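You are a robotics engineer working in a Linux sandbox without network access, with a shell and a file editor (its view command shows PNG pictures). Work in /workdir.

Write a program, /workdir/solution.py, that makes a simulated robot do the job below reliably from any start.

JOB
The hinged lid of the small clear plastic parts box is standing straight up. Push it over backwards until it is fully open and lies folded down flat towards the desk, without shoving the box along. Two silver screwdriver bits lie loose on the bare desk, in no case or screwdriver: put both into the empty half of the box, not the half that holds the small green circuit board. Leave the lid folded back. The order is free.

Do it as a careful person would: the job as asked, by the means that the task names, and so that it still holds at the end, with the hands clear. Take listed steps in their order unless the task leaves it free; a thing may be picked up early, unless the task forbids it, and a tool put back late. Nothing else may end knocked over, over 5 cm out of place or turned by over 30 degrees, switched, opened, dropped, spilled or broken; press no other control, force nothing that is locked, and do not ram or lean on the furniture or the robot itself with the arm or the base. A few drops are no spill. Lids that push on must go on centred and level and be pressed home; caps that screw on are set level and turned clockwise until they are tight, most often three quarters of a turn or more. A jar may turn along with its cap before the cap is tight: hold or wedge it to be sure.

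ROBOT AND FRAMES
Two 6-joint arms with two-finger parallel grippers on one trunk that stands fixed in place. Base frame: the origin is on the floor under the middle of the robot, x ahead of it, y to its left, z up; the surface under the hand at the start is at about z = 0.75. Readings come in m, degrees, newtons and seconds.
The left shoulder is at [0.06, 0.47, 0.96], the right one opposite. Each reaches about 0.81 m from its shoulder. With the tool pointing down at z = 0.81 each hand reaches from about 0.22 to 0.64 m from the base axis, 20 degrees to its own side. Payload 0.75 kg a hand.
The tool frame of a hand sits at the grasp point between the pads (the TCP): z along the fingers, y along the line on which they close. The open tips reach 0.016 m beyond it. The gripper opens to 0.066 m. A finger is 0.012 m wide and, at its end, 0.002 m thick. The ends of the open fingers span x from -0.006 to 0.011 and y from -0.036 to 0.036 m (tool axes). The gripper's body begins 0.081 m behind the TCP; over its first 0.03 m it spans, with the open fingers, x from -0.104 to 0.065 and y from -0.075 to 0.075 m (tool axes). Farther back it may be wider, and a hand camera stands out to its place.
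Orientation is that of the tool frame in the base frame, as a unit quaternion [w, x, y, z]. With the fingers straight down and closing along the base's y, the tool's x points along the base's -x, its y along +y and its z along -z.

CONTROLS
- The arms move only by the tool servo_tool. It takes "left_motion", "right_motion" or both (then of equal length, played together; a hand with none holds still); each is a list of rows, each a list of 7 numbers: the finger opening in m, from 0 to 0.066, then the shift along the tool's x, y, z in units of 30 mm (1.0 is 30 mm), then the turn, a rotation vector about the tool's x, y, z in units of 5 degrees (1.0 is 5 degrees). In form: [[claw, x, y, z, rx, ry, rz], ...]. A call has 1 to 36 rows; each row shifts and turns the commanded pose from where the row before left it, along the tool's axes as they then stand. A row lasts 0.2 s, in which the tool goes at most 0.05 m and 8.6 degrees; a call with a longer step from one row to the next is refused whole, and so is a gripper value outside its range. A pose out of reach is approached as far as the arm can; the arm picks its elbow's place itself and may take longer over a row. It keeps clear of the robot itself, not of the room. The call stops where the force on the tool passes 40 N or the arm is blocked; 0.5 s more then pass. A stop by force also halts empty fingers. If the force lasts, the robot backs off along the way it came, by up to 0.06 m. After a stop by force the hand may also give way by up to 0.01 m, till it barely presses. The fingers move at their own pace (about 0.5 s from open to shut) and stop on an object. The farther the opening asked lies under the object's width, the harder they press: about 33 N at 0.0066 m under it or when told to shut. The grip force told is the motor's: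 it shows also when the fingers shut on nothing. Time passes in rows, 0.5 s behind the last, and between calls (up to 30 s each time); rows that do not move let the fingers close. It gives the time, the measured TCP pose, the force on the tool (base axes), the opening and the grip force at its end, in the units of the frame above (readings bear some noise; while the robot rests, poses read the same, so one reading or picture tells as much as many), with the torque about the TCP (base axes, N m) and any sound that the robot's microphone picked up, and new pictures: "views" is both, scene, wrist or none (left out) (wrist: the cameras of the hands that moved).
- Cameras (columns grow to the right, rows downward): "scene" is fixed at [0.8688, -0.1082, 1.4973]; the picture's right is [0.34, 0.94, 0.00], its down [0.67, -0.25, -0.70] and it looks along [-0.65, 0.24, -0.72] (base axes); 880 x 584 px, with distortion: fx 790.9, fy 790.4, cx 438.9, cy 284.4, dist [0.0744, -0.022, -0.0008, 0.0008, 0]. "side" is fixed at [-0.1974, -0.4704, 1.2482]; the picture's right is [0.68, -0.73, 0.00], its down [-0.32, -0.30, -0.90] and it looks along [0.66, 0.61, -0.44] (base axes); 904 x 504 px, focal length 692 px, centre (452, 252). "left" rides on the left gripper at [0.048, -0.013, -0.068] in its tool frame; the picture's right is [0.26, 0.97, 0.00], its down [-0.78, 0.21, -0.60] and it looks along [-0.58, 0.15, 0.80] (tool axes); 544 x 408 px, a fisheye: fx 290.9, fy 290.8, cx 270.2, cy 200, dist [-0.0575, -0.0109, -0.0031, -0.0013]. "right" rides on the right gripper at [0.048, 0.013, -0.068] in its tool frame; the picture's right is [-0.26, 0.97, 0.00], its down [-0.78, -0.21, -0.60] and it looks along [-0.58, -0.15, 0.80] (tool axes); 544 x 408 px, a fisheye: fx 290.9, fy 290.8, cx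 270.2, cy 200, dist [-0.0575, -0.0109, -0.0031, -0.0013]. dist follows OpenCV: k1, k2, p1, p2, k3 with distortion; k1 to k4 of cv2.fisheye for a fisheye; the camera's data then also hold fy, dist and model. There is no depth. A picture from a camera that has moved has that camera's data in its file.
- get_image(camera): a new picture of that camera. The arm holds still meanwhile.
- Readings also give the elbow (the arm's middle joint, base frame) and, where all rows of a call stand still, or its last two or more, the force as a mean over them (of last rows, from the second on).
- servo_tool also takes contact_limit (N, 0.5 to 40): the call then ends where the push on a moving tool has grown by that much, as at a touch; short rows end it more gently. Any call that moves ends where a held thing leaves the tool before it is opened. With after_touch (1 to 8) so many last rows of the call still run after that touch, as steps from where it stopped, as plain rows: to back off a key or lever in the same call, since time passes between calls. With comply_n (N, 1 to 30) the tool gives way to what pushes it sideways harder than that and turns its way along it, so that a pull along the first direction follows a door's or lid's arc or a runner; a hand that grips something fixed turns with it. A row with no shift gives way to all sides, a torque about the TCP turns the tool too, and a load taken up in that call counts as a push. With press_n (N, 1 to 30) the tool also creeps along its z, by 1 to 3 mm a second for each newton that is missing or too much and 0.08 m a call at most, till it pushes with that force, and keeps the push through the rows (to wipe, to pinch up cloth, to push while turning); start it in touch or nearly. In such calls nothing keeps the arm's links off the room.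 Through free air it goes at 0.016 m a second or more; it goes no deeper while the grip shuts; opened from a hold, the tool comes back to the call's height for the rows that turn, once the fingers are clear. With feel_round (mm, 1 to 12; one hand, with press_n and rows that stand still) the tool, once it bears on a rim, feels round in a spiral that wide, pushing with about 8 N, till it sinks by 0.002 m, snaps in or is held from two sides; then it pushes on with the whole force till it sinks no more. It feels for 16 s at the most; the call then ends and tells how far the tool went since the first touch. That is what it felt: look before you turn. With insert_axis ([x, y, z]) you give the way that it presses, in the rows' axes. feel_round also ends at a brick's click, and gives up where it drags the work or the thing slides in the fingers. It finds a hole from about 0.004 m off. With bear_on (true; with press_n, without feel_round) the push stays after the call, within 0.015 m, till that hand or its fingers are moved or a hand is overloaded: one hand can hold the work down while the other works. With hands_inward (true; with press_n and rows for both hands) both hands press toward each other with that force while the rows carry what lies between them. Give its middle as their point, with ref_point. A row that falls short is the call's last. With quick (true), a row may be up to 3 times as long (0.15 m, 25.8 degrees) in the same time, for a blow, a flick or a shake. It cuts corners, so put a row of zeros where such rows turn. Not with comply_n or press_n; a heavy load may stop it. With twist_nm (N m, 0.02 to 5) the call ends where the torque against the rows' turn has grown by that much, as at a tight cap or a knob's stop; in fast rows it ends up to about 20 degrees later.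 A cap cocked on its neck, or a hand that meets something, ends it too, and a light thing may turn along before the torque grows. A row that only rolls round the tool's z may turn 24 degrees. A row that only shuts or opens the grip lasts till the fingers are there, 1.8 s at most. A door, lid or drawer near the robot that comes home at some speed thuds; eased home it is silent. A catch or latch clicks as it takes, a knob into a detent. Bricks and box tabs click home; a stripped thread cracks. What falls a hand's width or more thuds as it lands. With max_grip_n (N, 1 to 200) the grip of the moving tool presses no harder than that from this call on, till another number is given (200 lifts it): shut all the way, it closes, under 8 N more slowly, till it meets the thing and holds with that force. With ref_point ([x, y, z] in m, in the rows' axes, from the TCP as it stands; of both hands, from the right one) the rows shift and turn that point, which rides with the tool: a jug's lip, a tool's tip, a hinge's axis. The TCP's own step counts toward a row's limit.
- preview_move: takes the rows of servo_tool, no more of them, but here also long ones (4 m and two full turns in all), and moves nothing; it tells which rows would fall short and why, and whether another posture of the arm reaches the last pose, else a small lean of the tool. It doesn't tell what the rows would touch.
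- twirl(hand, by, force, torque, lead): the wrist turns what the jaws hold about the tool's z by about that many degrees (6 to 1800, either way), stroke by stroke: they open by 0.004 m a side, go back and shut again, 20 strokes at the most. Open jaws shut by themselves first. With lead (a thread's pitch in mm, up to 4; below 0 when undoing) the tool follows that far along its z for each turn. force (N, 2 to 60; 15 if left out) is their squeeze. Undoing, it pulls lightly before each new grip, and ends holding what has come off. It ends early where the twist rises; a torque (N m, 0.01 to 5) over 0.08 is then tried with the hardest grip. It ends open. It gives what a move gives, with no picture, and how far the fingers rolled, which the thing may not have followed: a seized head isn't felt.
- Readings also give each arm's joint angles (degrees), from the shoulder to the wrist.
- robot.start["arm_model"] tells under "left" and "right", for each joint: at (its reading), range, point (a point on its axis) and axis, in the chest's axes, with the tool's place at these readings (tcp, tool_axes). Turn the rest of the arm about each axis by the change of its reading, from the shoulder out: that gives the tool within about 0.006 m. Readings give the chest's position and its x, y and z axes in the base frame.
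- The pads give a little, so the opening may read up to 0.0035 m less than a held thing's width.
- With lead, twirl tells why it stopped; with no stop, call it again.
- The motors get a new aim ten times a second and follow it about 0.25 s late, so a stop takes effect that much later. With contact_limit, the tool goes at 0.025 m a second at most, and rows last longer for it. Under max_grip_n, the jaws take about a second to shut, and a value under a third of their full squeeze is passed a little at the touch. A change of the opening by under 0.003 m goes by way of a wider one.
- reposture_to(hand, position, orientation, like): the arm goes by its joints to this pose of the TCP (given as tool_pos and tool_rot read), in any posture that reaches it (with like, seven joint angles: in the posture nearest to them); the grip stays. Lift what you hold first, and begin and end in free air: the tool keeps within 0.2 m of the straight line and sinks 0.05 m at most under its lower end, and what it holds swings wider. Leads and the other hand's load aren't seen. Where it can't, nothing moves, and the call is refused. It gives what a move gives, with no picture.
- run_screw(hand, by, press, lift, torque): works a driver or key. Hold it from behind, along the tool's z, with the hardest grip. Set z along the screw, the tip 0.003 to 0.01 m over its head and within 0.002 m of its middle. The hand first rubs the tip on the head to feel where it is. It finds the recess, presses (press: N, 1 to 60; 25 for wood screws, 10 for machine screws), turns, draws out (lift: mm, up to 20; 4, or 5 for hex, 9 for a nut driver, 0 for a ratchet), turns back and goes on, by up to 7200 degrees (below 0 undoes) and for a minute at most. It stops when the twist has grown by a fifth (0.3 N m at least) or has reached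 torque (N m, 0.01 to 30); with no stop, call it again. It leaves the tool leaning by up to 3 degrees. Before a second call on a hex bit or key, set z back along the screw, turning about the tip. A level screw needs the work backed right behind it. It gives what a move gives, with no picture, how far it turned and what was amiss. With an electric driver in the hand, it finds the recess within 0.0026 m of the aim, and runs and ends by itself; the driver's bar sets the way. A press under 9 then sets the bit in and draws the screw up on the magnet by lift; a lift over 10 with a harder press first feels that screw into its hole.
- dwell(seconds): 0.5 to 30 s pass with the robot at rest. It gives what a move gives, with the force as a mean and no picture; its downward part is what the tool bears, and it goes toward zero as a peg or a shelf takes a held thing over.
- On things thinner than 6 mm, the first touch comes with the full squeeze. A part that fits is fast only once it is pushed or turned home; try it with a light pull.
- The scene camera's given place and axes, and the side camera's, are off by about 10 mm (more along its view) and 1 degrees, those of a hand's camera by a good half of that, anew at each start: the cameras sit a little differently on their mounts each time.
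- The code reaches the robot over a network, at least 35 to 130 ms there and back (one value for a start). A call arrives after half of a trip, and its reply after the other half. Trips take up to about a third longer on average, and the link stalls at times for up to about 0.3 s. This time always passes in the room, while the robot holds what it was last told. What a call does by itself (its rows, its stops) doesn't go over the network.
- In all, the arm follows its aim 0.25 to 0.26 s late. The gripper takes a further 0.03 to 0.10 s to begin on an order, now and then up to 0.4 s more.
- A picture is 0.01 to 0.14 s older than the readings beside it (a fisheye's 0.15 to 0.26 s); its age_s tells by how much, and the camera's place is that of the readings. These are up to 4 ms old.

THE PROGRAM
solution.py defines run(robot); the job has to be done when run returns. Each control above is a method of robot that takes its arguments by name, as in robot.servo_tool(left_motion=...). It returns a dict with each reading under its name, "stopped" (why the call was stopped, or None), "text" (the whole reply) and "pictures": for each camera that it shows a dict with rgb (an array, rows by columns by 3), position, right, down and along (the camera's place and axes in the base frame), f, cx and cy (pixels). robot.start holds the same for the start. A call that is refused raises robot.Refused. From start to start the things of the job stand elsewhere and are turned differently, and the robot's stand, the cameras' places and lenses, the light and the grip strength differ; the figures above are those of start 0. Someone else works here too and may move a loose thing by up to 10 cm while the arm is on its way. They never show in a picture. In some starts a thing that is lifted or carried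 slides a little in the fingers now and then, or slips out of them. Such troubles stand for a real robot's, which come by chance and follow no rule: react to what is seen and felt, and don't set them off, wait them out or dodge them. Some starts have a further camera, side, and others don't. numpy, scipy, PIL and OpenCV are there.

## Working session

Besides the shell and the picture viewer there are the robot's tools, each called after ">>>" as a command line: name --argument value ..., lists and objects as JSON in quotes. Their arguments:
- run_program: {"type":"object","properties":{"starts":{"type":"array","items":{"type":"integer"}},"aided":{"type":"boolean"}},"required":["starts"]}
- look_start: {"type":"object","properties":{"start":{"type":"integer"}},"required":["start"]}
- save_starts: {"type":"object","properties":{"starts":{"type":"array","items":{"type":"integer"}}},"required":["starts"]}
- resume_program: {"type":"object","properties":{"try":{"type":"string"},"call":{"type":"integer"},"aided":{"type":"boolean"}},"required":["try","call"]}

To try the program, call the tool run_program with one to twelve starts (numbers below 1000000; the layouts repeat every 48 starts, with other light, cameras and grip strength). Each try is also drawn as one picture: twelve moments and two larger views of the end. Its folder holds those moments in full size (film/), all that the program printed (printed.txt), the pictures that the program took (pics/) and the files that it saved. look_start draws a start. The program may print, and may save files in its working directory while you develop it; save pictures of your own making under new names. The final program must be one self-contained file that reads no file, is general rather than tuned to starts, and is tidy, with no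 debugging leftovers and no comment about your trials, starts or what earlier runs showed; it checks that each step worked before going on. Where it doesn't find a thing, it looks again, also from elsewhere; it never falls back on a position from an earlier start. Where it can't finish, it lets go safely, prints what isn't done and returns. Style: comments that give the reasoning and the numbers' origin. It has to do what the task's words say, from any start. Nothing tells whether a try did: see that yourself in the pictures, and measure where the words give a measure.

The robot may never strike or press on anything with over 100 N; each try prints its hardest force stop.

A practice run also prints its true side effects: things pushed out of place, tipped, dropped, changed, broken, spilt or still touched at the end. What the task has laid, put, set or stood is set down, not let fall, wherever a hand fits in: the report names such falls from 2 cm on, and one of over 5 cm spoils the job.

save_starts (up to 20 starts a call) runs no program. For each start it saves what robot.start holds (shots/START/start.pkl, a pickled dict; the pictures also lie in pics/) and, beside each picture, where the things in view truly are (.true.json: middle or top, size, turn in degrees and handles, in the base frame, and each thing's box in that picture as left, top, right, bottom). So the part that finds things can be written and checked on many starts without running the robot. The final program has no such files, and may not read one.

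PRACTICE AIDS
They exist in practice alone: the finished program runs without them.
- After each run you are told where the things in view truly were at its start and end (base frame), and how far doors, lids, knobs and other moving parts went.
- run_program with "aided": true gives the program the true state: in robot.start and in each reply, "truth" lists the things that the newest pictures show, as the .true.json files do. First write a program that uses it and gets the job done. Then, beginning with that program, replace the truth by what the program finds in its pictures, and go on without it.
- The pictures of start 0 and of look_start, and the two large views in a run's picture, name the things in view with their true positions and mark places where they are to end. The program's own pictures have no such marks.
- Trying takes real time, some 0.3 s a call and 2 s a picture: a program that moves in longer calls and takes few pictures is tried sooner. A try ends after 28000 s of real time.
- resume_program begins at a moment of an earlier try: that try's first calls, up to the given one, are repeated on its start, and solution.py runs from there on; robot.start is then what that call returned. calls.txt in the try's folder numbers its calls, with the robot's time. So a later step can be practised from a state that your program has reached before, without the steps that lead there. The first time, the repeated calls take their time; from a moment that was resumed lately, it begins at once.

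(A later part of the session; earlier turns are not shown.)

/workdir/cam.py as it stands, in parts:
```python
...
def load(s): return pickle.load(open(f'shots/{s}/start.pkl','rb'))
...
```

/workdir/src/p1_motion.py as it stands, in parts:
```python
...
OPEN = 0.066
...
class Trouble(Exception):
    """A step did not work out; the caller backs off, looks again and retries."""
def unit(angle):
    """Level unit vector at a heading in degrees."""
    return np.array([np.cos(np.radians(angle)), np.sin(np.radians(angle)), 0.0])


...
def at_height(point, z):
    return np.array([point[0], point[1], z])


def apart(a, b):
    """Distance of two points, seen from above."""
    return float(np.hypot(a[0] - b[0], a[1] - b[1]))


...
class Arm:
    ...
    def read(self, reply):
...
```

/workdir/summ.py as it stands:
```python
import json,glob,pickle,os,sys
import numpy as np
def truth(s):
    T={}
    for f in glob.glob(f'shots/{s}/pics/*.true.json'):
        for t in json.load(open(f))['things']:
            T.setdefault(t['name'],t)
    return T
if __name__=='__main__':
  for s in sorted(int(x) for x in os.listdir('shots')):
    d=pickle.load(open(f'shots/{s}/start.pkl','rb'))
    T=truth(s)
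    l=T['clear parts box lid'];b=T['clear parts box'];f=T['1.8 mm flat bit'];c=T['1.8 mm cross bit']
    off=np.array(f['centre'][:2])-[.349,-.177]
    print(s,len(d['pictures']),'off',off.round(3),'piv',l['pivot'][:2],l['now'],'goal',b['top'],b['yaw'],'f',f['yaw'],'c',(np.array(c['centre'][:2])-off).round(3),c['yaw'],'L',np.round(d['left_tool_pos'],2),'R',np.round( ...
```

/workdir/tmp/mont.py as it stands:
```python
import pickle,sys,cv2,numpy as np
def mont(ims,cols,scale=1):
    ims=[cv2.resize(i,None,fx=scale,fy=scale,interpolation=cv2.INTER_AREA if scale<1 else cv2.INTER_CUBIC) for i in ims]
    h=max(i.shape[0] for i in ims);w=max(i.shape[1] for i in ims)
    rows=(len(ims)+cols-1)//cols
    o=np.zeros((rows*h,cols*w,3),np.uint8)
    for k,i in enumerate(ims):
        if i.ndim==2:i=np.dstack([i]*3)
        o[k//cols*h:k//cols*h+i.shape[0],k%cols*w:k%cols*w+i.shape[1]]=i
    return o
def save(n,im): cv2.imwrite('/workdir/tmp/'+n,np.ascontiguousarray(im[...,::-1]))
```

View /workdir/tmp/a.png

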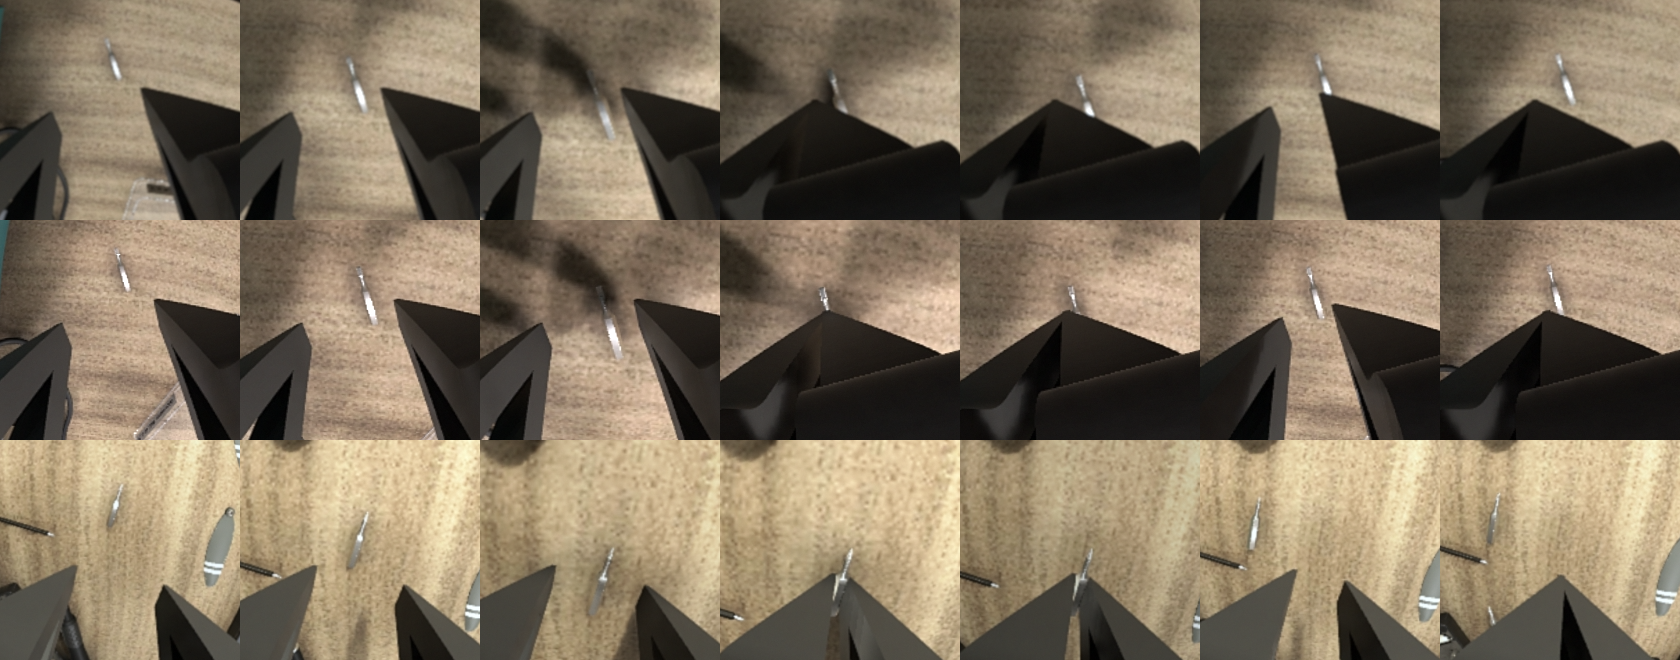

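```bash
cd /workdir && python -c "
import pickle,numpy as np
for s in (7,13,18,25,26,29):
    L=pickle.load(open(f'runs/007_start{s}/log.pkl','rb'))
    for e in L:
        if e['tag'] in('bit3','bit4'):
            print(s,e['side'],e['tag'],(e['tcp']+e['axes']@[.003,0,.016]).round(4),e['width'],end=' | ' if e['tag']=='bit3' else '\n')
    T={t['name']:t for e in L for t in e['truth']}
print(T['soldering station'],T['1.8 mm flat bit'],T['eject pin'],T['bit extension bar'],T['thick screwdriver'],T['small bit case'],T['tool roll'],T['solder spool'],T['alcohol dispenser'],T['soldering iron stand'],sep='\n')
"
python -c "
import sys;sys.path.insert(0,'/workdir/tmp')
from mont import *
ims=[]
for s in (25,26,13,29):
    L=pickle.load(open(f'/workdir/runs/007_start{s}/log.pkl','rb'))
    ims+=[e['pic']['rgb'][0:300,60:480] for e in L if e['side']=='right' and e['tag'] in ('box',)][:1]
save('a.png',mont(ims,2,2))
"
```

```text
7 right bit3 [ 0.2991 -0.1785  0.7533] 0.0296 | 7 right bit4 [ 0.2959 -0.1732  0.7524] 0.0033
7 left bit3 [0.5049 0.254  0.7502] 0.0318 | 7 left bit4 [0.506  0.2532 0.75  ] 0.007
13 right bit3 [ 0.3496 -0.1782  0.7515] 0.0304 | 13 right bit4 [ 0.3493 -0.1777  0.7518] 0.0031
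13 left bit3 [0.5565 0.2541 0.7503] 0.0307 | 13 left bit4 [0.5569 0.2522 0.75  ] 0.0035
18 right bit3 [ 0.2982 -0.1763  0.7516] 0.0298 | 18 right bit4 [ 0.2998 -0.1773  0.7513] 0.0048
18 left bit3 [0.5055 0.2535 0.7499] 0.0302 | 18 left bit4 [0.5049 0.2534 0.7494] 0.0034
25 right bit3 [ 0.2994 -0.1265  0.7546] 0.0301 | 25 right bit4 [ 0.2998 -0.1265  0.7545] 0.0002
25 left bit3 [0.5068 0.3044 0.7507] 0.0309 | 25 left bit4 [0.5082 0.3029 0.7506] 0.0037
26 right bit3 [ 0.3488 -0.1773  0.7527] 0.0302 | 26 right bit4 [ 0.3503 -0.1765  0.753 ] 0.0003
26 left bit3 [0.5572 0.254  0.7504] 0.0294 | 26 left bit4 [0.5582 0.2533 0.7505] 0.0037
29 right bit3 [ 0.4002 -0.226   0.7512] 0.0294 | 29 right bit4 [ 0.3963 -0.2191  0.7506] 0.0033
29 left bit3 [0.6075 0.2034 0.7521] 0.0309 | 29 left bit4 [0.6058 0.2023 0.7506] 0.0034Traceback (most recent call last):
  File "<string>", line 9, in <module>
    print(T['soldering station'],T['1.8 mm flat bit'],T['eject pin'],T['bit extension bar'],T['thick screwdriver'],T['small bit case'],T['tool roll'],T['solder spool'],T['alcohol dispenser'],T['soldering iron stand'],sep='\n')
                                                                                            ~^^^^^^^^^^^^^^^^^^^^^
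KeyError: 'thick screwdriver'
```

View /workdir/tmp/a.png

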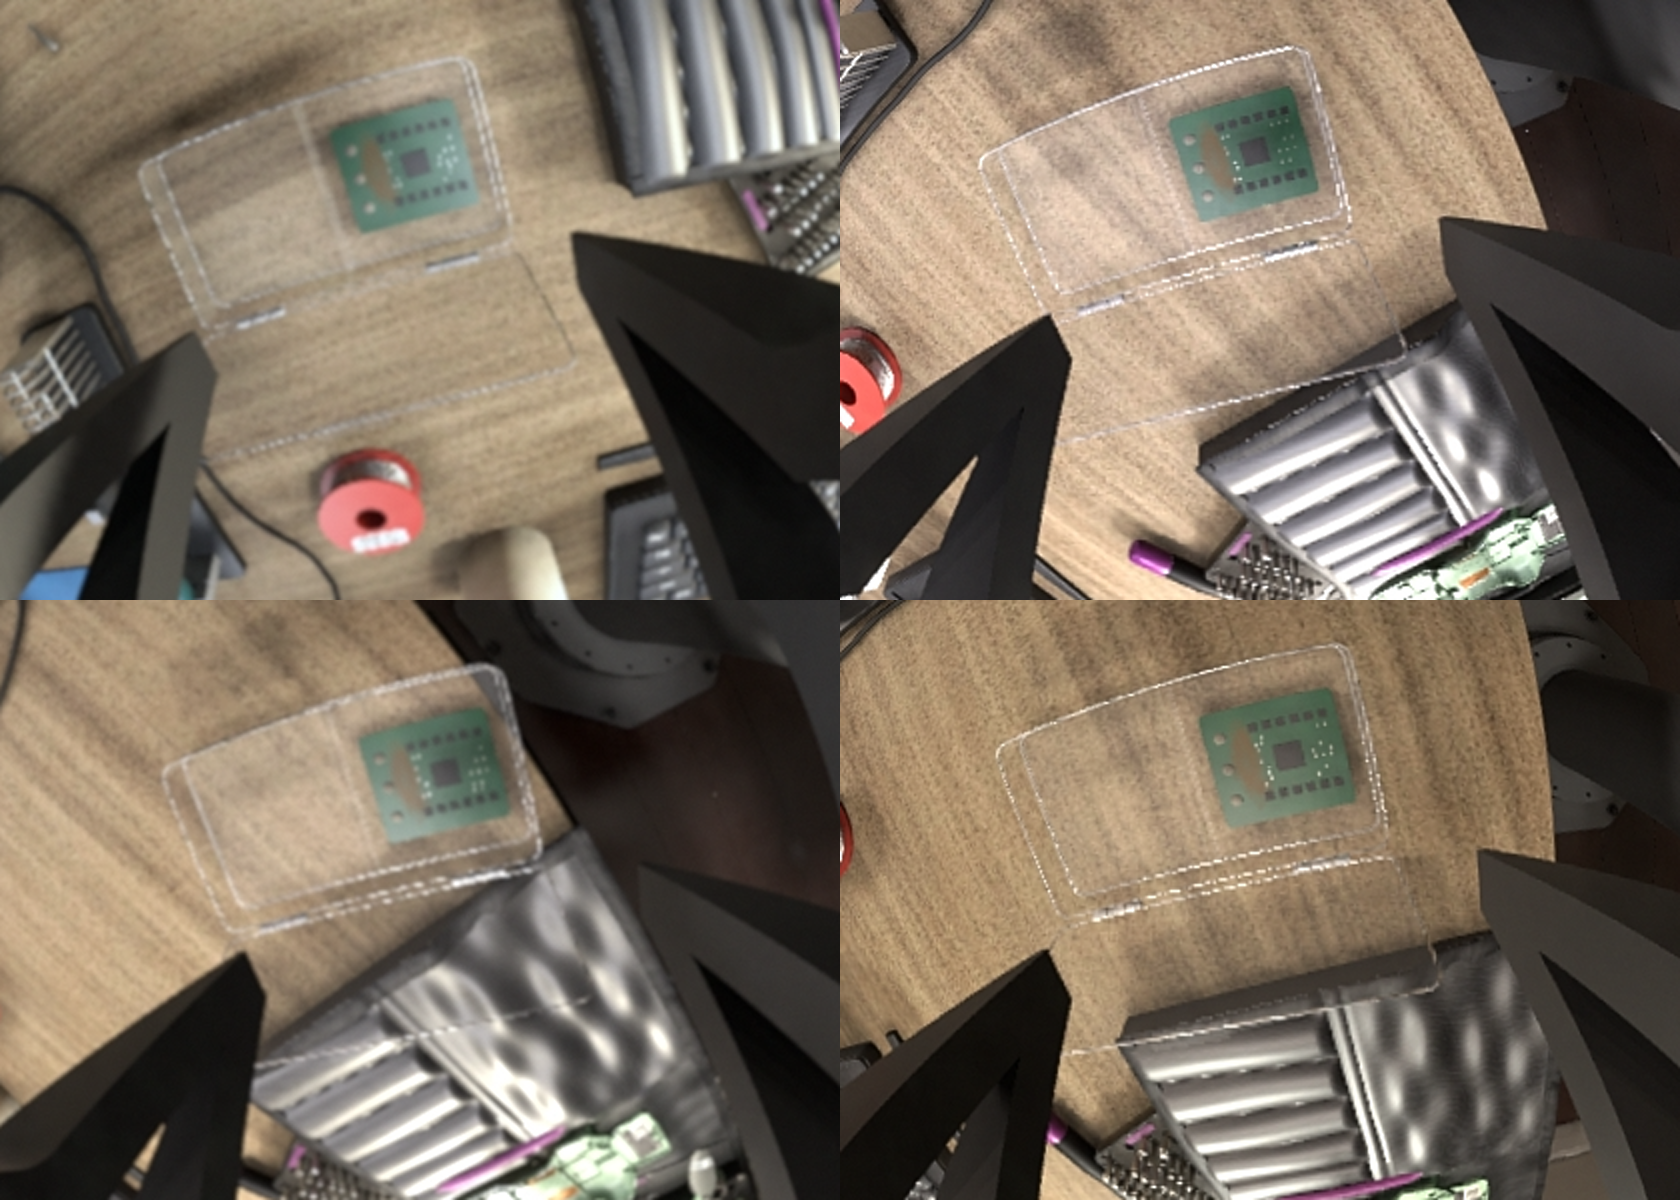

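```bash
cd /workdir
python -c "
from summ import truth
T=truth(0)
for n,t in T.items():
    if 'key' in n or 'mm' in n and '1.8' not in n: continue
    print(n,t.get('centre'),t.get('size'),t.get('foot_top_z'))
"
python -c "
import sys;sys.path.insert(0,'/workdir/tmp')
from mont import *
ims=[]
for side in ('left','right'):
  for s in (7,13,18,25,26,29):
    L=pickle.load(open(f'/workdir/runs/007_start{s}/log.pkl','rb'))
    A=np.array([e['pic']['rgb'] for e in L if e['side']==side and e['tag'] in ('survey',)]).astype(np.float32)
    m=A.mean(3)
    ims.append(np.sort(m,0)[-2][100:300,100:450].astype(np.uint8))
save('a.png',mont(ims,4,1))
"
```

```text
clear parts box lid [0.344, -0.057, 0.811] None None
1.8 mm flat bit [0.349, -0.177, 0.752] [0.005, 0.004, 0.026] [0.75, 0.754]
clear parts box None [0.056, 0.064] None
1.8 mm cross bit [0.556, 0.254, 0.752] [0.005, 0.004, 0.026] [0.75, 0.754]
rear right second propeller blade [0.312, 0.213, 0.799] None None
front right second propeller blade [0.446, 0.232, 0.821] None None
rear right first propeller blade [0.339, 0.248, 0.799] None None
pry tool [0.411, 0.162, 0.77] [0.016, 0.088, 0.005] [0.768, 0.773]
tool roll pocket flap [0.377, 0.091, 0.758] None None
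rear right motor [0.312, 0.247, 0.793] None None
front right motor [0.438, 0.262, 0.815] None None
battery door [0.341, 0.207, 0.76] None None
rear right drone arm [0.323, 0.268, 0.785] None None
drone top cover [0.411, 0.213, 0.766] [0.078, 0.128, 0.014] [0.758, 0.773]
front right first propeller blade [0.462, 0.27, 0.821] None None
small bit case [0.458, 0.12, 0.757] [0.092, 0.148, 0.014] [0.75, 0.764]
```

View /workdir/tmp/a.png

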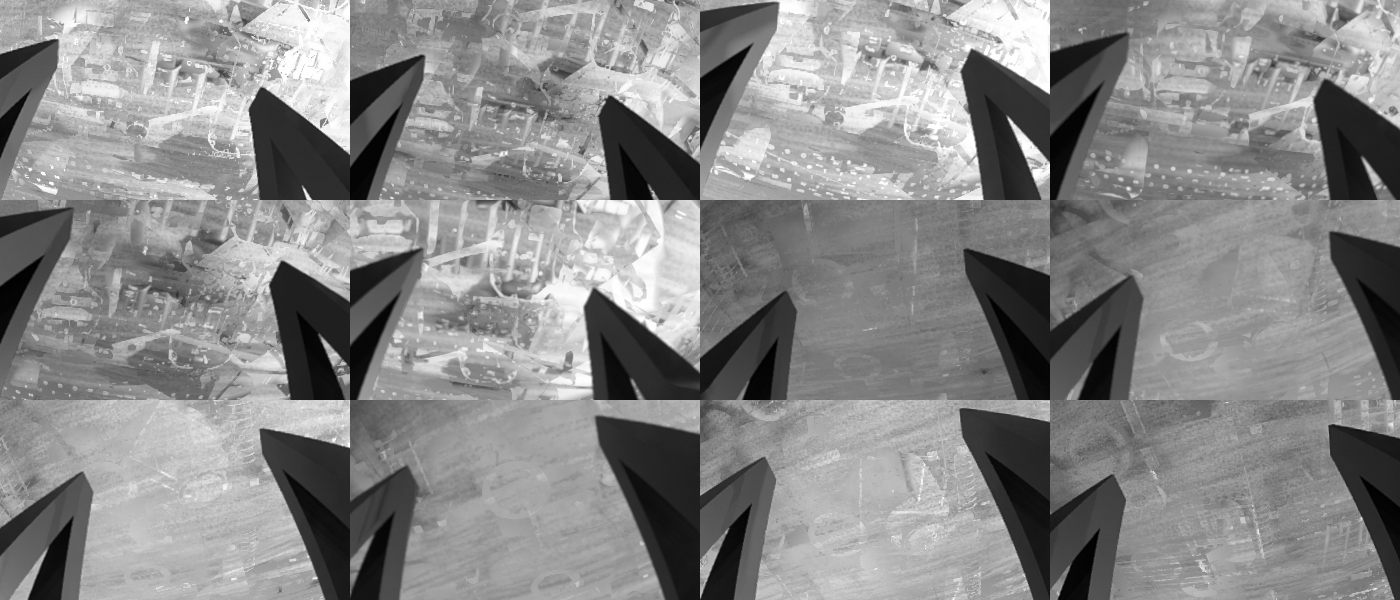

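```bash
cd /workdir && cat > src/p2_view.py <<'E'
from p1_motion import *
# ---8<---


class View:
    """A picture with its camera: maps between points in the base frame and pixels."""

    def __init__(self, picture, shift=(0.0, 0.0, 0.0)):
        self.rgb = np.asarray(picture["rgb"], np.float32)
        self.place = np.array(picture["position"]) + shift
        self.axes = Rotation.from_matrix([picture["right"], picture["down"], picture["along"]]).as_matrix()
        self.focal = np.array([picture["f"], picture.get("fy", picture["f"])])
        self.centre = np.array([picture["cx"], picture["cy"]])
        self.fisheye = picture.get("model") == "fisheye"
        self.dist = np.r_[picture.get("dist", []), np.zeros(5)]

    def pixels(self, points):
        """Where points show. Those far off the lens's axis, where its formula folds over, go off the picture."""
        x, y, z = np.moveaxis((np.asarray(points) - self.place) @ self.axes.T, -1, 0)
        radius = np.hypot(x, y) + 1e-9
        angle, d = np.arctan2(radius, z), self.dist
        if self.fisheye:
            bent = angle * np.polyval([d[3], d[2], d[1], d[0], 1.0], angle ** 2)
            flat, seen = np.stack([x, y], -1) * (bent / radius)[..., None], angle < 1.0
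        else:
            x, y = x / z, y / z
            r2 = x * x + y * y
            gain = np.polyval([d[4], d[1], d[0], 1.0], r2)
            flat = np.stack([x * gain + 2 * d[2] * x * y + d[3] * (r2 + 2 * x * x),
                             y * gain + 2 * d[3] * x * y + d[2] * (r2 + 2 * y * y)], -1)
            seen = angle < 0.9
        return np.where(seen[..., None], flat * self.focal + self.centre, -100.0)

    def sample(self, points, image=None):
        """The picture's values at a grid of points; black where it doesn't show them."""
        where = self.pixels(points).astype(np.float32)
        return cv2.remap(self.rgb if image is None else image, where[..., 0], where[..., 1], cv2.INTER_LINEAR)


def finger_shift(pictures, tcp, axes):
    """How far the hand camera sits from its given place (tool frame), found from the open fingertips.

    The camera's mount is off by some 5 mm, more than a bit is wide. The fingers stay put in its pictures
    while the desk passes behind them, so in the brightest value of each pixel they alone are dark.
    """
    view = View(pictures[-1])
    bright = np.log(np.max([np.mean(picture["rgb"], axis=2) for picture in pictures], axis=0) + 20.0)
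    apexes, found = [], []
    for side in (-1.0, 1.0):
        outline = tcp + (FINGER_OUTLINE + [0.0, OPEN / 2, 0.0]) * [1.0, side, 1.0] @ axes.T
        corners = view.pixels(outline)
        wedge = np.zeros((101, 101), np.uint8)
        cv2.fillPoly(wedge, [np.round((corners - corners[1] + 50) * 16).astype(np.int32)], 1, shift=4)
        rim = cv2.morphologyEx(wedge, cv2.MORPH_GRADIENT, cv2.getStructuringElement(cv2.MORPH_ELLIPSE, (7, 7)))
        rim = rim * (np.hypot(*np.mgrid[-50:51, -50:51]) < 30)
        inside, outside = rim * wedge, rim * (1 - wedge)
        contrast = cv2.filter2D(bright, -1, outside / outside.sum() - inside / inside.sum())
        rows, columns = np.indices(contrast.shape)
        contrast[np.hypot(columns - corners[1, 0], rows - corners[1, 1]) > 55] = -1.0
        apexes.append(outline[1])
        found.append(np.unravel_index(contrast.argmax(), contrast.shape)[::-1])
    fit = least_squares(lambda shift: (view.pixels(apexes - axes @ shift) - found).ravel(), np.zeros(3), x_scale=1e-3)
    return fit.x, found, fit.fun


FINGER_OUTLINE = np.array([[0.0155, 0.009, -0.009], [0.008, 0.0, 0.016], [-0.002, 0.0, 0.016], [-0.0115, 0.0025, -0.009]])
E
cat > tmp/t1.py <<'E'
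import sys;sys.path[:0]=['/workdir/tmp','/workdir/src']
from mont import *
from p2_view import *
ims=[]
for side in ('left','right'):
  for s in (7,13,18,25,26,29):
    L=pickle.load(open(f'/workdir/runs/007_start{s}/log.pkl','rb'))
    E=[e for e in L if e['side']==side and e['tag'] in ('survey',)]
    e=E[-1]
    sh,found,res=finger_shift([e['pic'] for e in E],e['tcp'],e['axes'])
    print(side,s,(sh*1e3).round(1),res.round(1),((e['pic']['position']-e['tcp'])@e['axes']*1e3).round(1),round(e['pic']['f']))
    v=View(e['pic'],e['axes']@sh)
    im=np.max([x['pic']['rgb'] for x in E],0)
    for sd,fd in zip((-1,1),found):
        o=cv2.resize(im,None,fx=3,fy=3,interpolation=cv2.INTER_CUBIC)
        c=v.pixels(e['tcp'] + (FINGER_OUTLINE + [0.0, OPEN / 2, 0.0]) * [1.0, sd, 1.0] @ e['axes'].T)
        cv2.polylines(o,[np.round(c*3+1).astype(np.int32)],False,(255,0,0),1)
        x,y=fd
        ims.append(o[max(0,(y-15)*3):(y+65)*3,(x-40)*3:(x+40)*3])
save('a.png',mont(ims,8,.9))
E
python tmp/t1.py
```

```text
left 7 [2.8 4.8 8.7] [-0.3  1.4  0.4 -1.5] [ 47.4 -13.6 -69.3] 291
left 13 [ 8.8 -1.6  3.1] [ 0.1 -0.4 -0.1  0.4] [ 48.9 -11.9 -69.4] 291
left 18 [-9.1  1.6 -0.6] [-0.   0.1  0.  -0.1] [ 48.6 -13.5 -69.1] 291
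left 25 [-0.4 -2.5  5. ] [ 0.1 -0.5 -0.2  0.5] [ 48.4 -11.9 -69.2] 291
left 26 [-8.1  0.9  7.4] [-0.2  1.2  0.4 -1.3] [ 47. -13. -69.] 291
left 29 [14.1  2.5 -6.1] [-0.2  1.   0.3 -1.1] [ 46.8 -12.8 -68.7] 291
right 7 [ 9.8  1.1 -2.3] [-0.2 -0.9  0.2  0.9] [ 48.   11.6 -67.8] 291
right 13 [-0.1 -4.5  2.8] [ 0.3  1.1 -0.2 -1. ] [ 48.6  12.9 -67.2] 291
right 18 [ 3.2  0.3 -6.6] [-0.2 -0.6  0.1  0.6] [ 48.   12.1 -67.1] 291
right 25 [-5.4  4.9 -0.9] [-0.2 -0.7  0.1  0.7] [ 48.6  12.9 -67.4] 291
right 26 [-6.9  1.7 -0.5] [-0. -0.  0.  0.] [ 47.8  11.4 -67.2] 291
right 29 [-4.7 -1.1 10.4] [ 0.3  1.  -0.2 -0.9] [ 47.5  11.7 -67.7] 291
```

View /workdir/tmp/a.png

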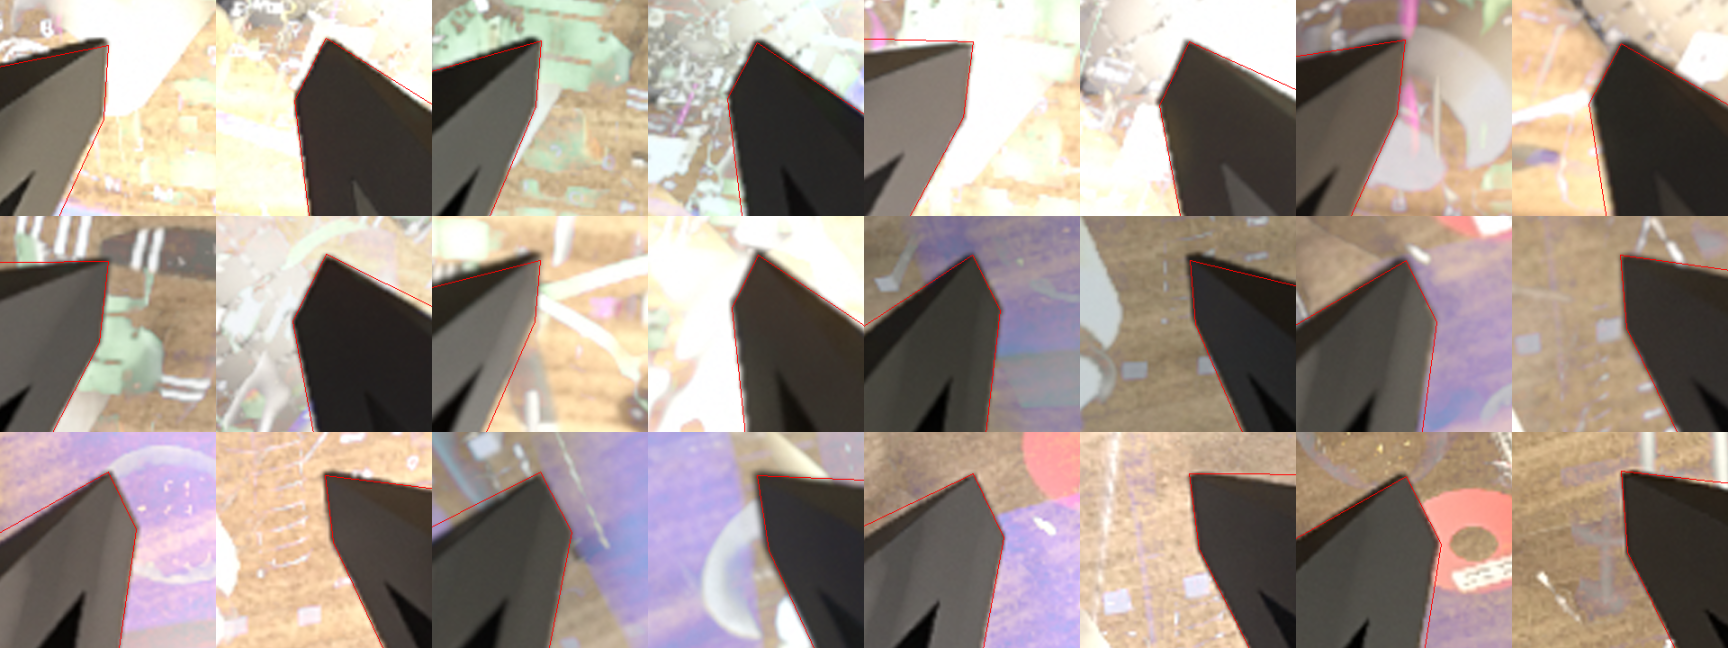

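```bash
cd /workdir && cat > tmp/data.py <<'E'
import sys;sys.path[:0]=['/workdir/tmp','/workdir/src','/workdir']
from mont import *
from p2_view import *
def load007():
    out=[]
    for s in (7,13,18,25,26,29):
        L=pickle.load(open(f'/workdir/runs/007_start{s}/log.pkl','rb'))
        T={}
        for e in L:
            for t in e['truth']: T.setdefault(t['name']+('*' if 'top' in t and 'box' in t['name'] else ''),t)
        for side in ('left','right'):
            E=[e for e in L if e['side']==side and e['tag']=='survey']
            sh=finger_shift([e['pic'] for e in E],E[-1]['tcp'],E[-1]['axes'])[0]
            for e in L:
                if e['side']==side:
                    e['view']=View(e['pic'],e['axes']@sh);e['s']=s;e['T']=T;out.append(e)
    return out
def grid(c,half,res,z,yaw=0):
    a=np.arange(-half,half+1e-9,res)
    return np.array([c[0],c[1],z])+a[:,None,None]*unit(yaw)+a[None,:,None]*unit(yaw+90)
E
cat > tmp/t2.py <<'E'
from data import *
D=load007()
ims=[]
for e in D:
    if e['tag'] not in ('survey','bit0','bit1','bit2'): continue
    for n in ('1.8 mm flat bit','1.8 mm cross bit'):
        b=np.array(e['T'][n]['centre']);v=e['view']
        px=v.pixels(b)
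        if not(60<px[0]<480 and 10<px[1]<190) or np.linalg.norm(b-v.place)>.32: continue
        im=v.sample(grid(b,.035,.0007,.752)).astype(np.uint8)
        f=im.astype(np.float32)+8
        c=np.log(f[...,0]/f[...,2])
        c=np.clip((np.median(c)-cv2.GaussianBlur(c,(0,0),1))*400+60,0,255).astype(np.uint8)
        im=np.vstack([im,np.dstack([c]*3)])
        cv2.putText(im,f"{e['s']}{e['side'][0]}{e['tag'][-2:]}",(2,10),0,.35,(255,0,0))
        ims.append(im)
print(len(ims))
save('a.png',mont(ims,16,1))
E
cd tmp && python t2.py
```

```text
59
```

View /workdir/tmp/a.png

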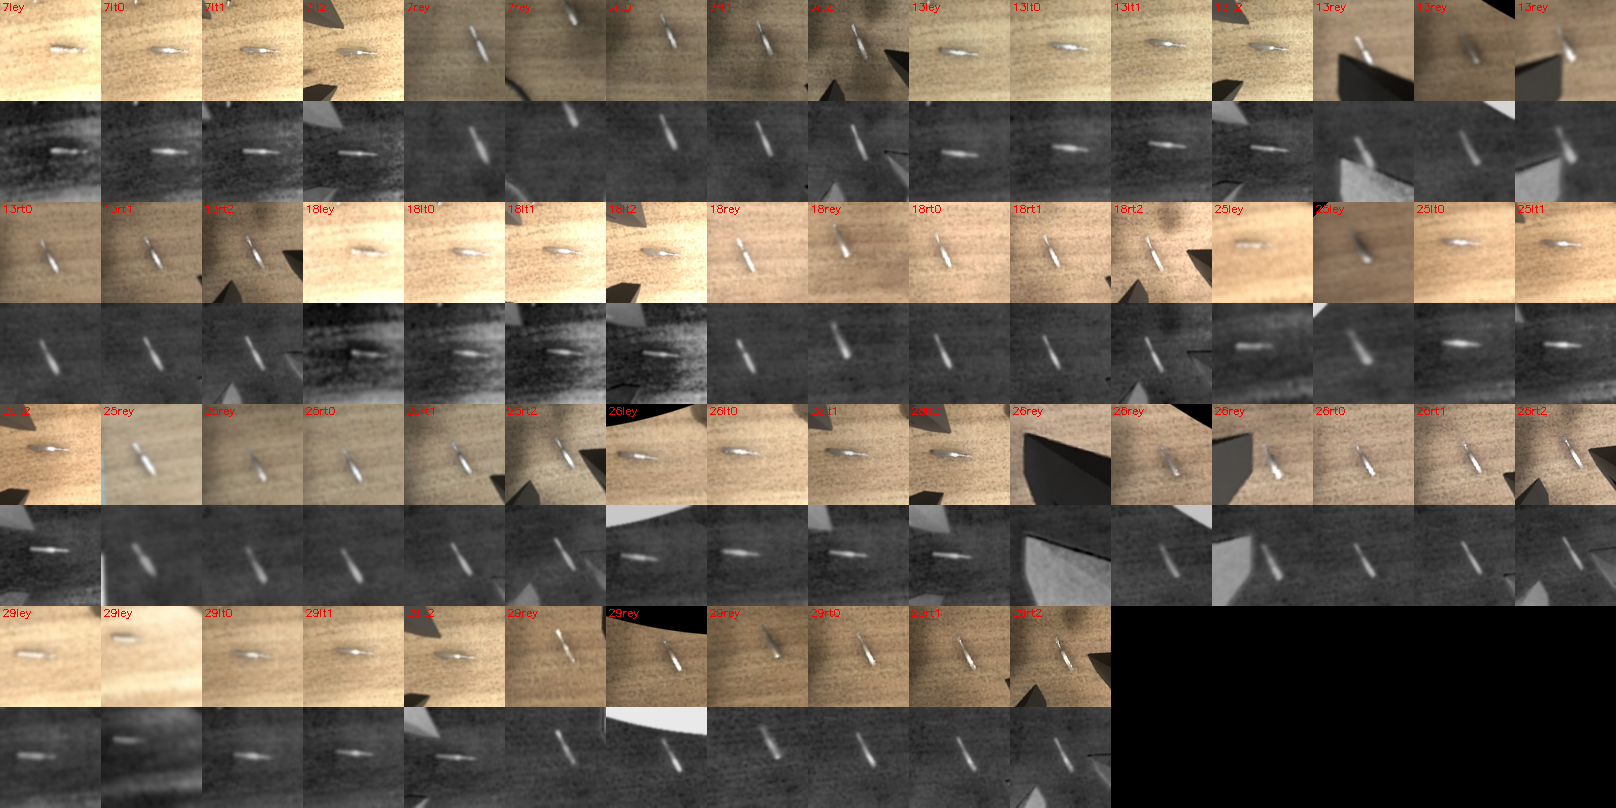

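```bash
cd /workdir
cat > src/p3_find.py <<'E'
from p2_view import *
# ---8<---

BIT_Z = DESK + 0.002                         # a bit is a 4 mm hexagon, 26 mm long
BOARD_Z = DESK + 0.005
BOARD_SIZE = np.array([0.048, 0.044])        # along and across the hinge


def grid(centre, half, step, z, yaw=0.0):
    """Level grid of points; its rows run along heading `yaw`, its columns to the left of that."""
    along, across = (np.arange(-round(size / step), round(size / step) + 1) * step for size in half)
    return at_height(centre, z) + along[:, None, None] * unit(yaw) + across[None, :, None] * unit(yaw + 90)


def colours(view):
    """Per pixel: how much greyer than the desk it is, how green it is, whether it is bare wood, its brightness.

    Ratios of the channels don't change with light and shade, and taking them against the desk's own removes
    the camera's colour cast. Steel is about 0.35 greyer than the wood, by log(red / blue).
    """
    red, green, blue = np.log(cv2.GaussianBlur(view.rgb, (0, 0), 0.7) + 6.0).transpose(2, 0, 1)
    warm, yellow = red - blue, green - blue
    clipped = cv2.dilate((view.rgb > 248).astype(np.uint8), np.ones((3, 3), np.uint8)) > 0
    brown = (warm > 0.15) & (yellow > 0.35 * warm) & (yellow < 0.95 * warm) & (green > np.log(70)) & ~clipped[..., 0]
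    if brown.sum() < 500:
        raise Trouble("no desk in the picture")
    less_warm, less_yellow = np.median(warm[brown]) - warm, np.median(yellow[brown]) - yellow
    # Under the lamp red clips first: then green against blue tells (0.6 as strongly); after green only white does.
    grey = np.where(clipped[..., 0], np.minimum(less_warm, less_yellow / 0.6), less_warm)
    grey[clipped[..., 1] & (view.rgb[..., 2] < 240)] = 0.0
    greenness = np.where(clipped[..., 0], 0.0, less_warm - less_yellow)
    wood = (np.abs(grey) < 0.15) & (np.abs(greenness) < 0.1) & (green > np.log(45))
    return np.dstack([grey, greenness, wood, view.rgb.mean(axis=2)]).astype(np.float32)


def bar(angle, along, across, length, width):
    """Averaging kernel over a strip on a 1 mm grid, offset along and across the direction `angle`."""
    rows, columns = np.mgrid[-24:25, -24:25]
    cos, sin = unit(angle)[:2]
    kernel = (np.clip(length / 2 + 0.5 - np.abs(rows * cos + columns * sin - along), 0, 1)
              * np.clip(width / 2 + 0.5 - np.abs(columns * cos - rows * sin - across), 0, 1))
    return (kernel / kernel.sum()).astype(np.float32)
E
cat > tmp/t3.py <<'E'
from data import *
from p3_find import *
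D=load007()
ims=[]
for e in D:
    if (e['s'],e['side'],e['tag']) in [(18,'left','survey'),(25,'right','survey')]:
        ims.append(e)
o=[]
for e in (ims[1],ims[5],ims[6],ims[11]):
    c=colours(e['view'])
    o+=[e['pic']['rgb'],np.clip(c[...,0]*400+80,0,255).astype(np.uint8),np.clip(c[...,1]*400+80,0,255).astype(np.uint8),(c[...,2]*255).astype(np.uint8)]
save('a.png',mont([x[:260] for x in o],4,.8))
E
cd tmp && python t3.py; cd ..; python -c "
import json,glob
for s in range(48):
    for f in sorted(glob.glob(f'shots/{s}/pics/*scene.true.json')):
        for t in json.load(open(f))['things']:
            if t['name']=='clear parts box' and 'tilt' in t and (t['tilt'] or t['foot_top_z'][0]!=.75): print(s,t)
            if t['name']=='clear parts box lid' and abs(t['now']-95)>1.5: print(s,t['now'])
"
```

```text
(no output)
```

View /workdir/tmp/a.png

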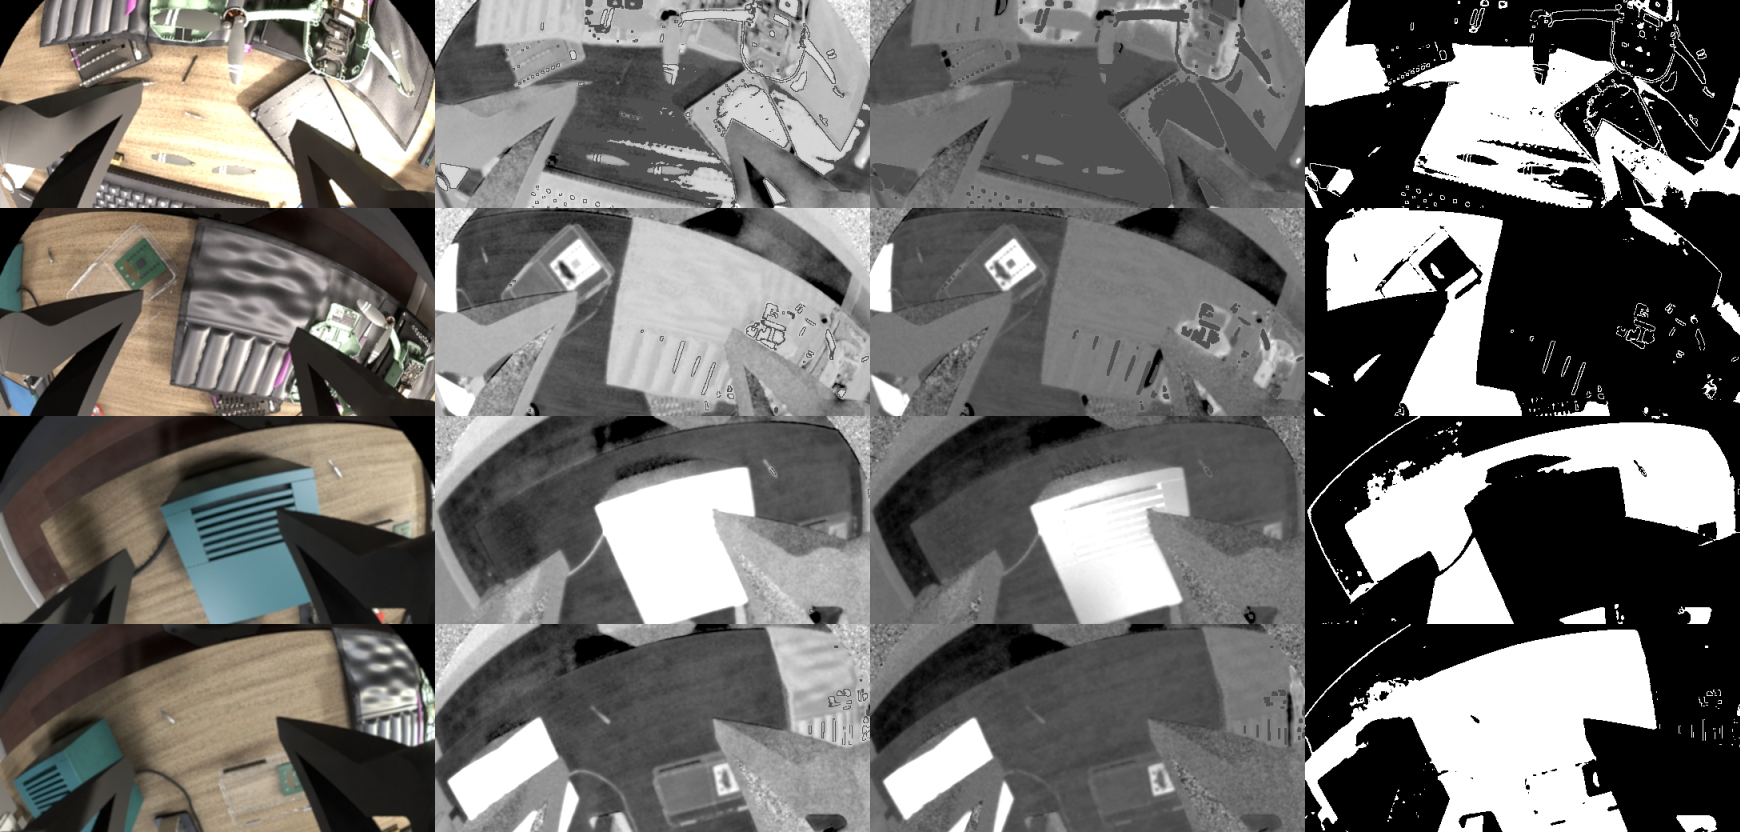

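```bash
cd /workdir && python - <<'E'
import re
s=open('src/p3_find.py').read()
a=s.index('    red, green, blue = np.log(cv2');b=s.index('def bar(')
s=s[:a]+'''    red, green, blue = np.log(view.rgb + 6.0).transpose(2, 0, 1)
    warm, yellow = red - blue, green - blue
    clipped = view.rgb > 250
    brown = (warm > 0.15) & (yellow > 0.35 * warm) & (yellow < 0.95 * warm) & (green > np.log(70)) & ~clipped[..., 0]
    if brown.sum() < 500:
        raise Trouble("no desk in the picture")
    less_warm, less_yellow = np.median(warm[brown]) - warm, np.median(yellow[brown]) - yellow
    # Under the lamp red clips first: then green against blue tells (0.6 as strongly); after green only white does.
    grey = np.where(clipped[..., 0], np.minimum(less_warm, less_yellow / 0.6), less_warm)
    grey[clipped[..., 1] & ~clipped[..., 2]] = 0.0
    greenness = np.where(clipped[..., 0], 0.0, less_warm - less_yellow)
    grey, greenness = (cv2.GaussianBlur(image, (0, 0), 0.7) for image in (grey, greenness))
    wood = (np.abs(grey) < 0.15) & (np.abs(greenness) < 0.1) & (green > np.log(45))
    return np.dstack([grey, greenness, wood, view.rgb.mean(axis=2)]).astype(np.float32)


'''+s[b:]+'''

def find_bits(view, centre, half, least=0.08):
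    """Bit-sized grey strips with wood on all sides, best first, as (score, place, heading of the axis)."""
    points = grid(centre, half, 0.001, BIT_Z)
    grey, _, wood, brightness = view.sample(points, colours(view)).transpose(2, 0, 1)
    grey = np.where(brightness < 1, 0.4, np.clip(grey, -0.1, 0.4)).astype(np.float32)
    angles, scores = np.arange(0, 180, 10), []
    for angle in angles:
        # The strip must be greyer than each side and each end: cables, rims and blades are longer or wider.
        around = [bar(angle, 0, 7, 26, 3), bar(angle, 0, -7, 26, 3), bar(angle, 20, 0, 6, 4), bar(angle, -20, 0, 6, 4)]
        halves = [bar(angle, 5.5, 0, 11, 3), bar(angle, -5.5, 0, 11, 3)]
        scores.append(np.mean([cv2.filter2D(grey, -1, kernel) for kernel in halves], axis=0)
                      - np.max([cv2.filter2D(grey, -1, kernel) for kernel in around], axis=0))
    score = np.max(scores, axis=0)
    found = []
    for row, column in np.argwhere((score > least) & (score == cv2.dilate(score, np.ones((15, 15))))):
        angle = angles[np.argmax([each[row, column] for each in scores])]
        place = points[row, column]
        strip = view.sample(grid(place, (0.02, 0.01), 0.0005, BIT_Z, angle), colours(view))
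        core, sides = strip[20:61, 17:24], strip[:, np.r_[0:8, 33:41]]
        found.append((score[row, column], place, angle, sides[..., 2].mean(), core[..., 3].mean() / sides[..., 3].mean()))
    return sorted(found, key=lambda bit: -bit[0])
'''
open('src/p3_find.py','w').write(s)
E
cat > tmp/t4.py <<'E'
from data import *
from p3_find import *
import time
D=load007()
ims=[];t=time.time();n=0
pos=[];neg=[]
for e in D:
    if e['tag'] not in ('survey','box','bit0','bit1','bit2'): continue
    v=e['view'];n+=1
    h=v.place[2]-.75
    c=v.place+v.axes[2]*h/-v.axes[2][2]*.6
    F=find_bits(v,c,(.19,.19),.05)
    B=[np.array(e['T'][k]['centre']) for k in ('1.8 mm flat bit','1.8 mm cross bit')]
    hit=set()
    for f in F:
        d=[apart(f[1],b) for b in B]
        im=v.sample(grid(f[1],(.03,.03),.001,.752)).astype(np.uint8)
        r=np.linalg.norm(f[1]-v.place)
        if min(d)<.035 and np.argmin(d) not in hit: hit.add(np.argmin(d));pos.append((f[0],f[3],f[4],r,e['s'],e['side'],e['tag'],im))
        else: neg.append((f[0],f[3],f[4],r,e['s'],e['side'],e['tag'],im))
    for k,b in enumerate(B):
        px=v.pixels(b)
        if k not in hit and 60<px[0]<480 and 15<px[1]<170 and np.linalg.norm(b-v.place)<.3: pos.append((0,0,0,np.linalg.norm(b-v.place),e['s'],e['side'],e['tag'],v.sample(grid(b,(.03,.03),.001,.752)).astype(np.uint8)))
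print((time.time()-t)/n,len(pos),len(neg))
def tile(p):
    im=cv2.resize(p[-1],None,fx=1.6,fy=1.6)
    cv2.putText(im,'%.2f %.2f %.1f'%p[:3],(0,10),0,.36,(255,0,0));cv2.putText(im,'%.2f %d%s'%(p[3],p[4],p[5][0]),(0,94),0,.36,(0,0,255));return im
pos.sort(key=lambda p:p[0]);neg=[p for p in neg if p[1]>.6];neg.sort(key=lambda p:-p[0])
print(np.round([p[0] for p in pos],2),len(neg))
save('a.png',mont([tile(p) for p in pos[:32]]+[tile(p) for p in neg[:64]],16))
E
cd tmp && python t4.py
```

```text
0.9323985323761449 82 4434
[0.   0.   0.06 0.06 0.06 0.07 0.07 0.07 0.07 0.07 0.07 0.08 0.1  0.12
 0.12 0.12 0.12 0.13 0.13 0.13 0.14 0.14 0.14 0.14 0.14 0.14 0.14 0.14
 0.14 0.14 0.14 0.14 0.15 0.15 0.15 0.15 0.16 0.16 0.16 0.16 0.16 0.16
 0.16 0.16 0.16 0.16 0.17 0.17 0.17 0.17 0.17 0.17 0.18 0.18 0.18 0.18
 0.18 0.18 0.18 0.18 0.18 0.19 0.19 0.19 0.19 0.19 0.19 0.2  0.2  0.2
 0.2  0.2  0.2  0.2  0.2  0.21 0.22 0.22 0.22 0.22 0.22 0.24] 1556
```

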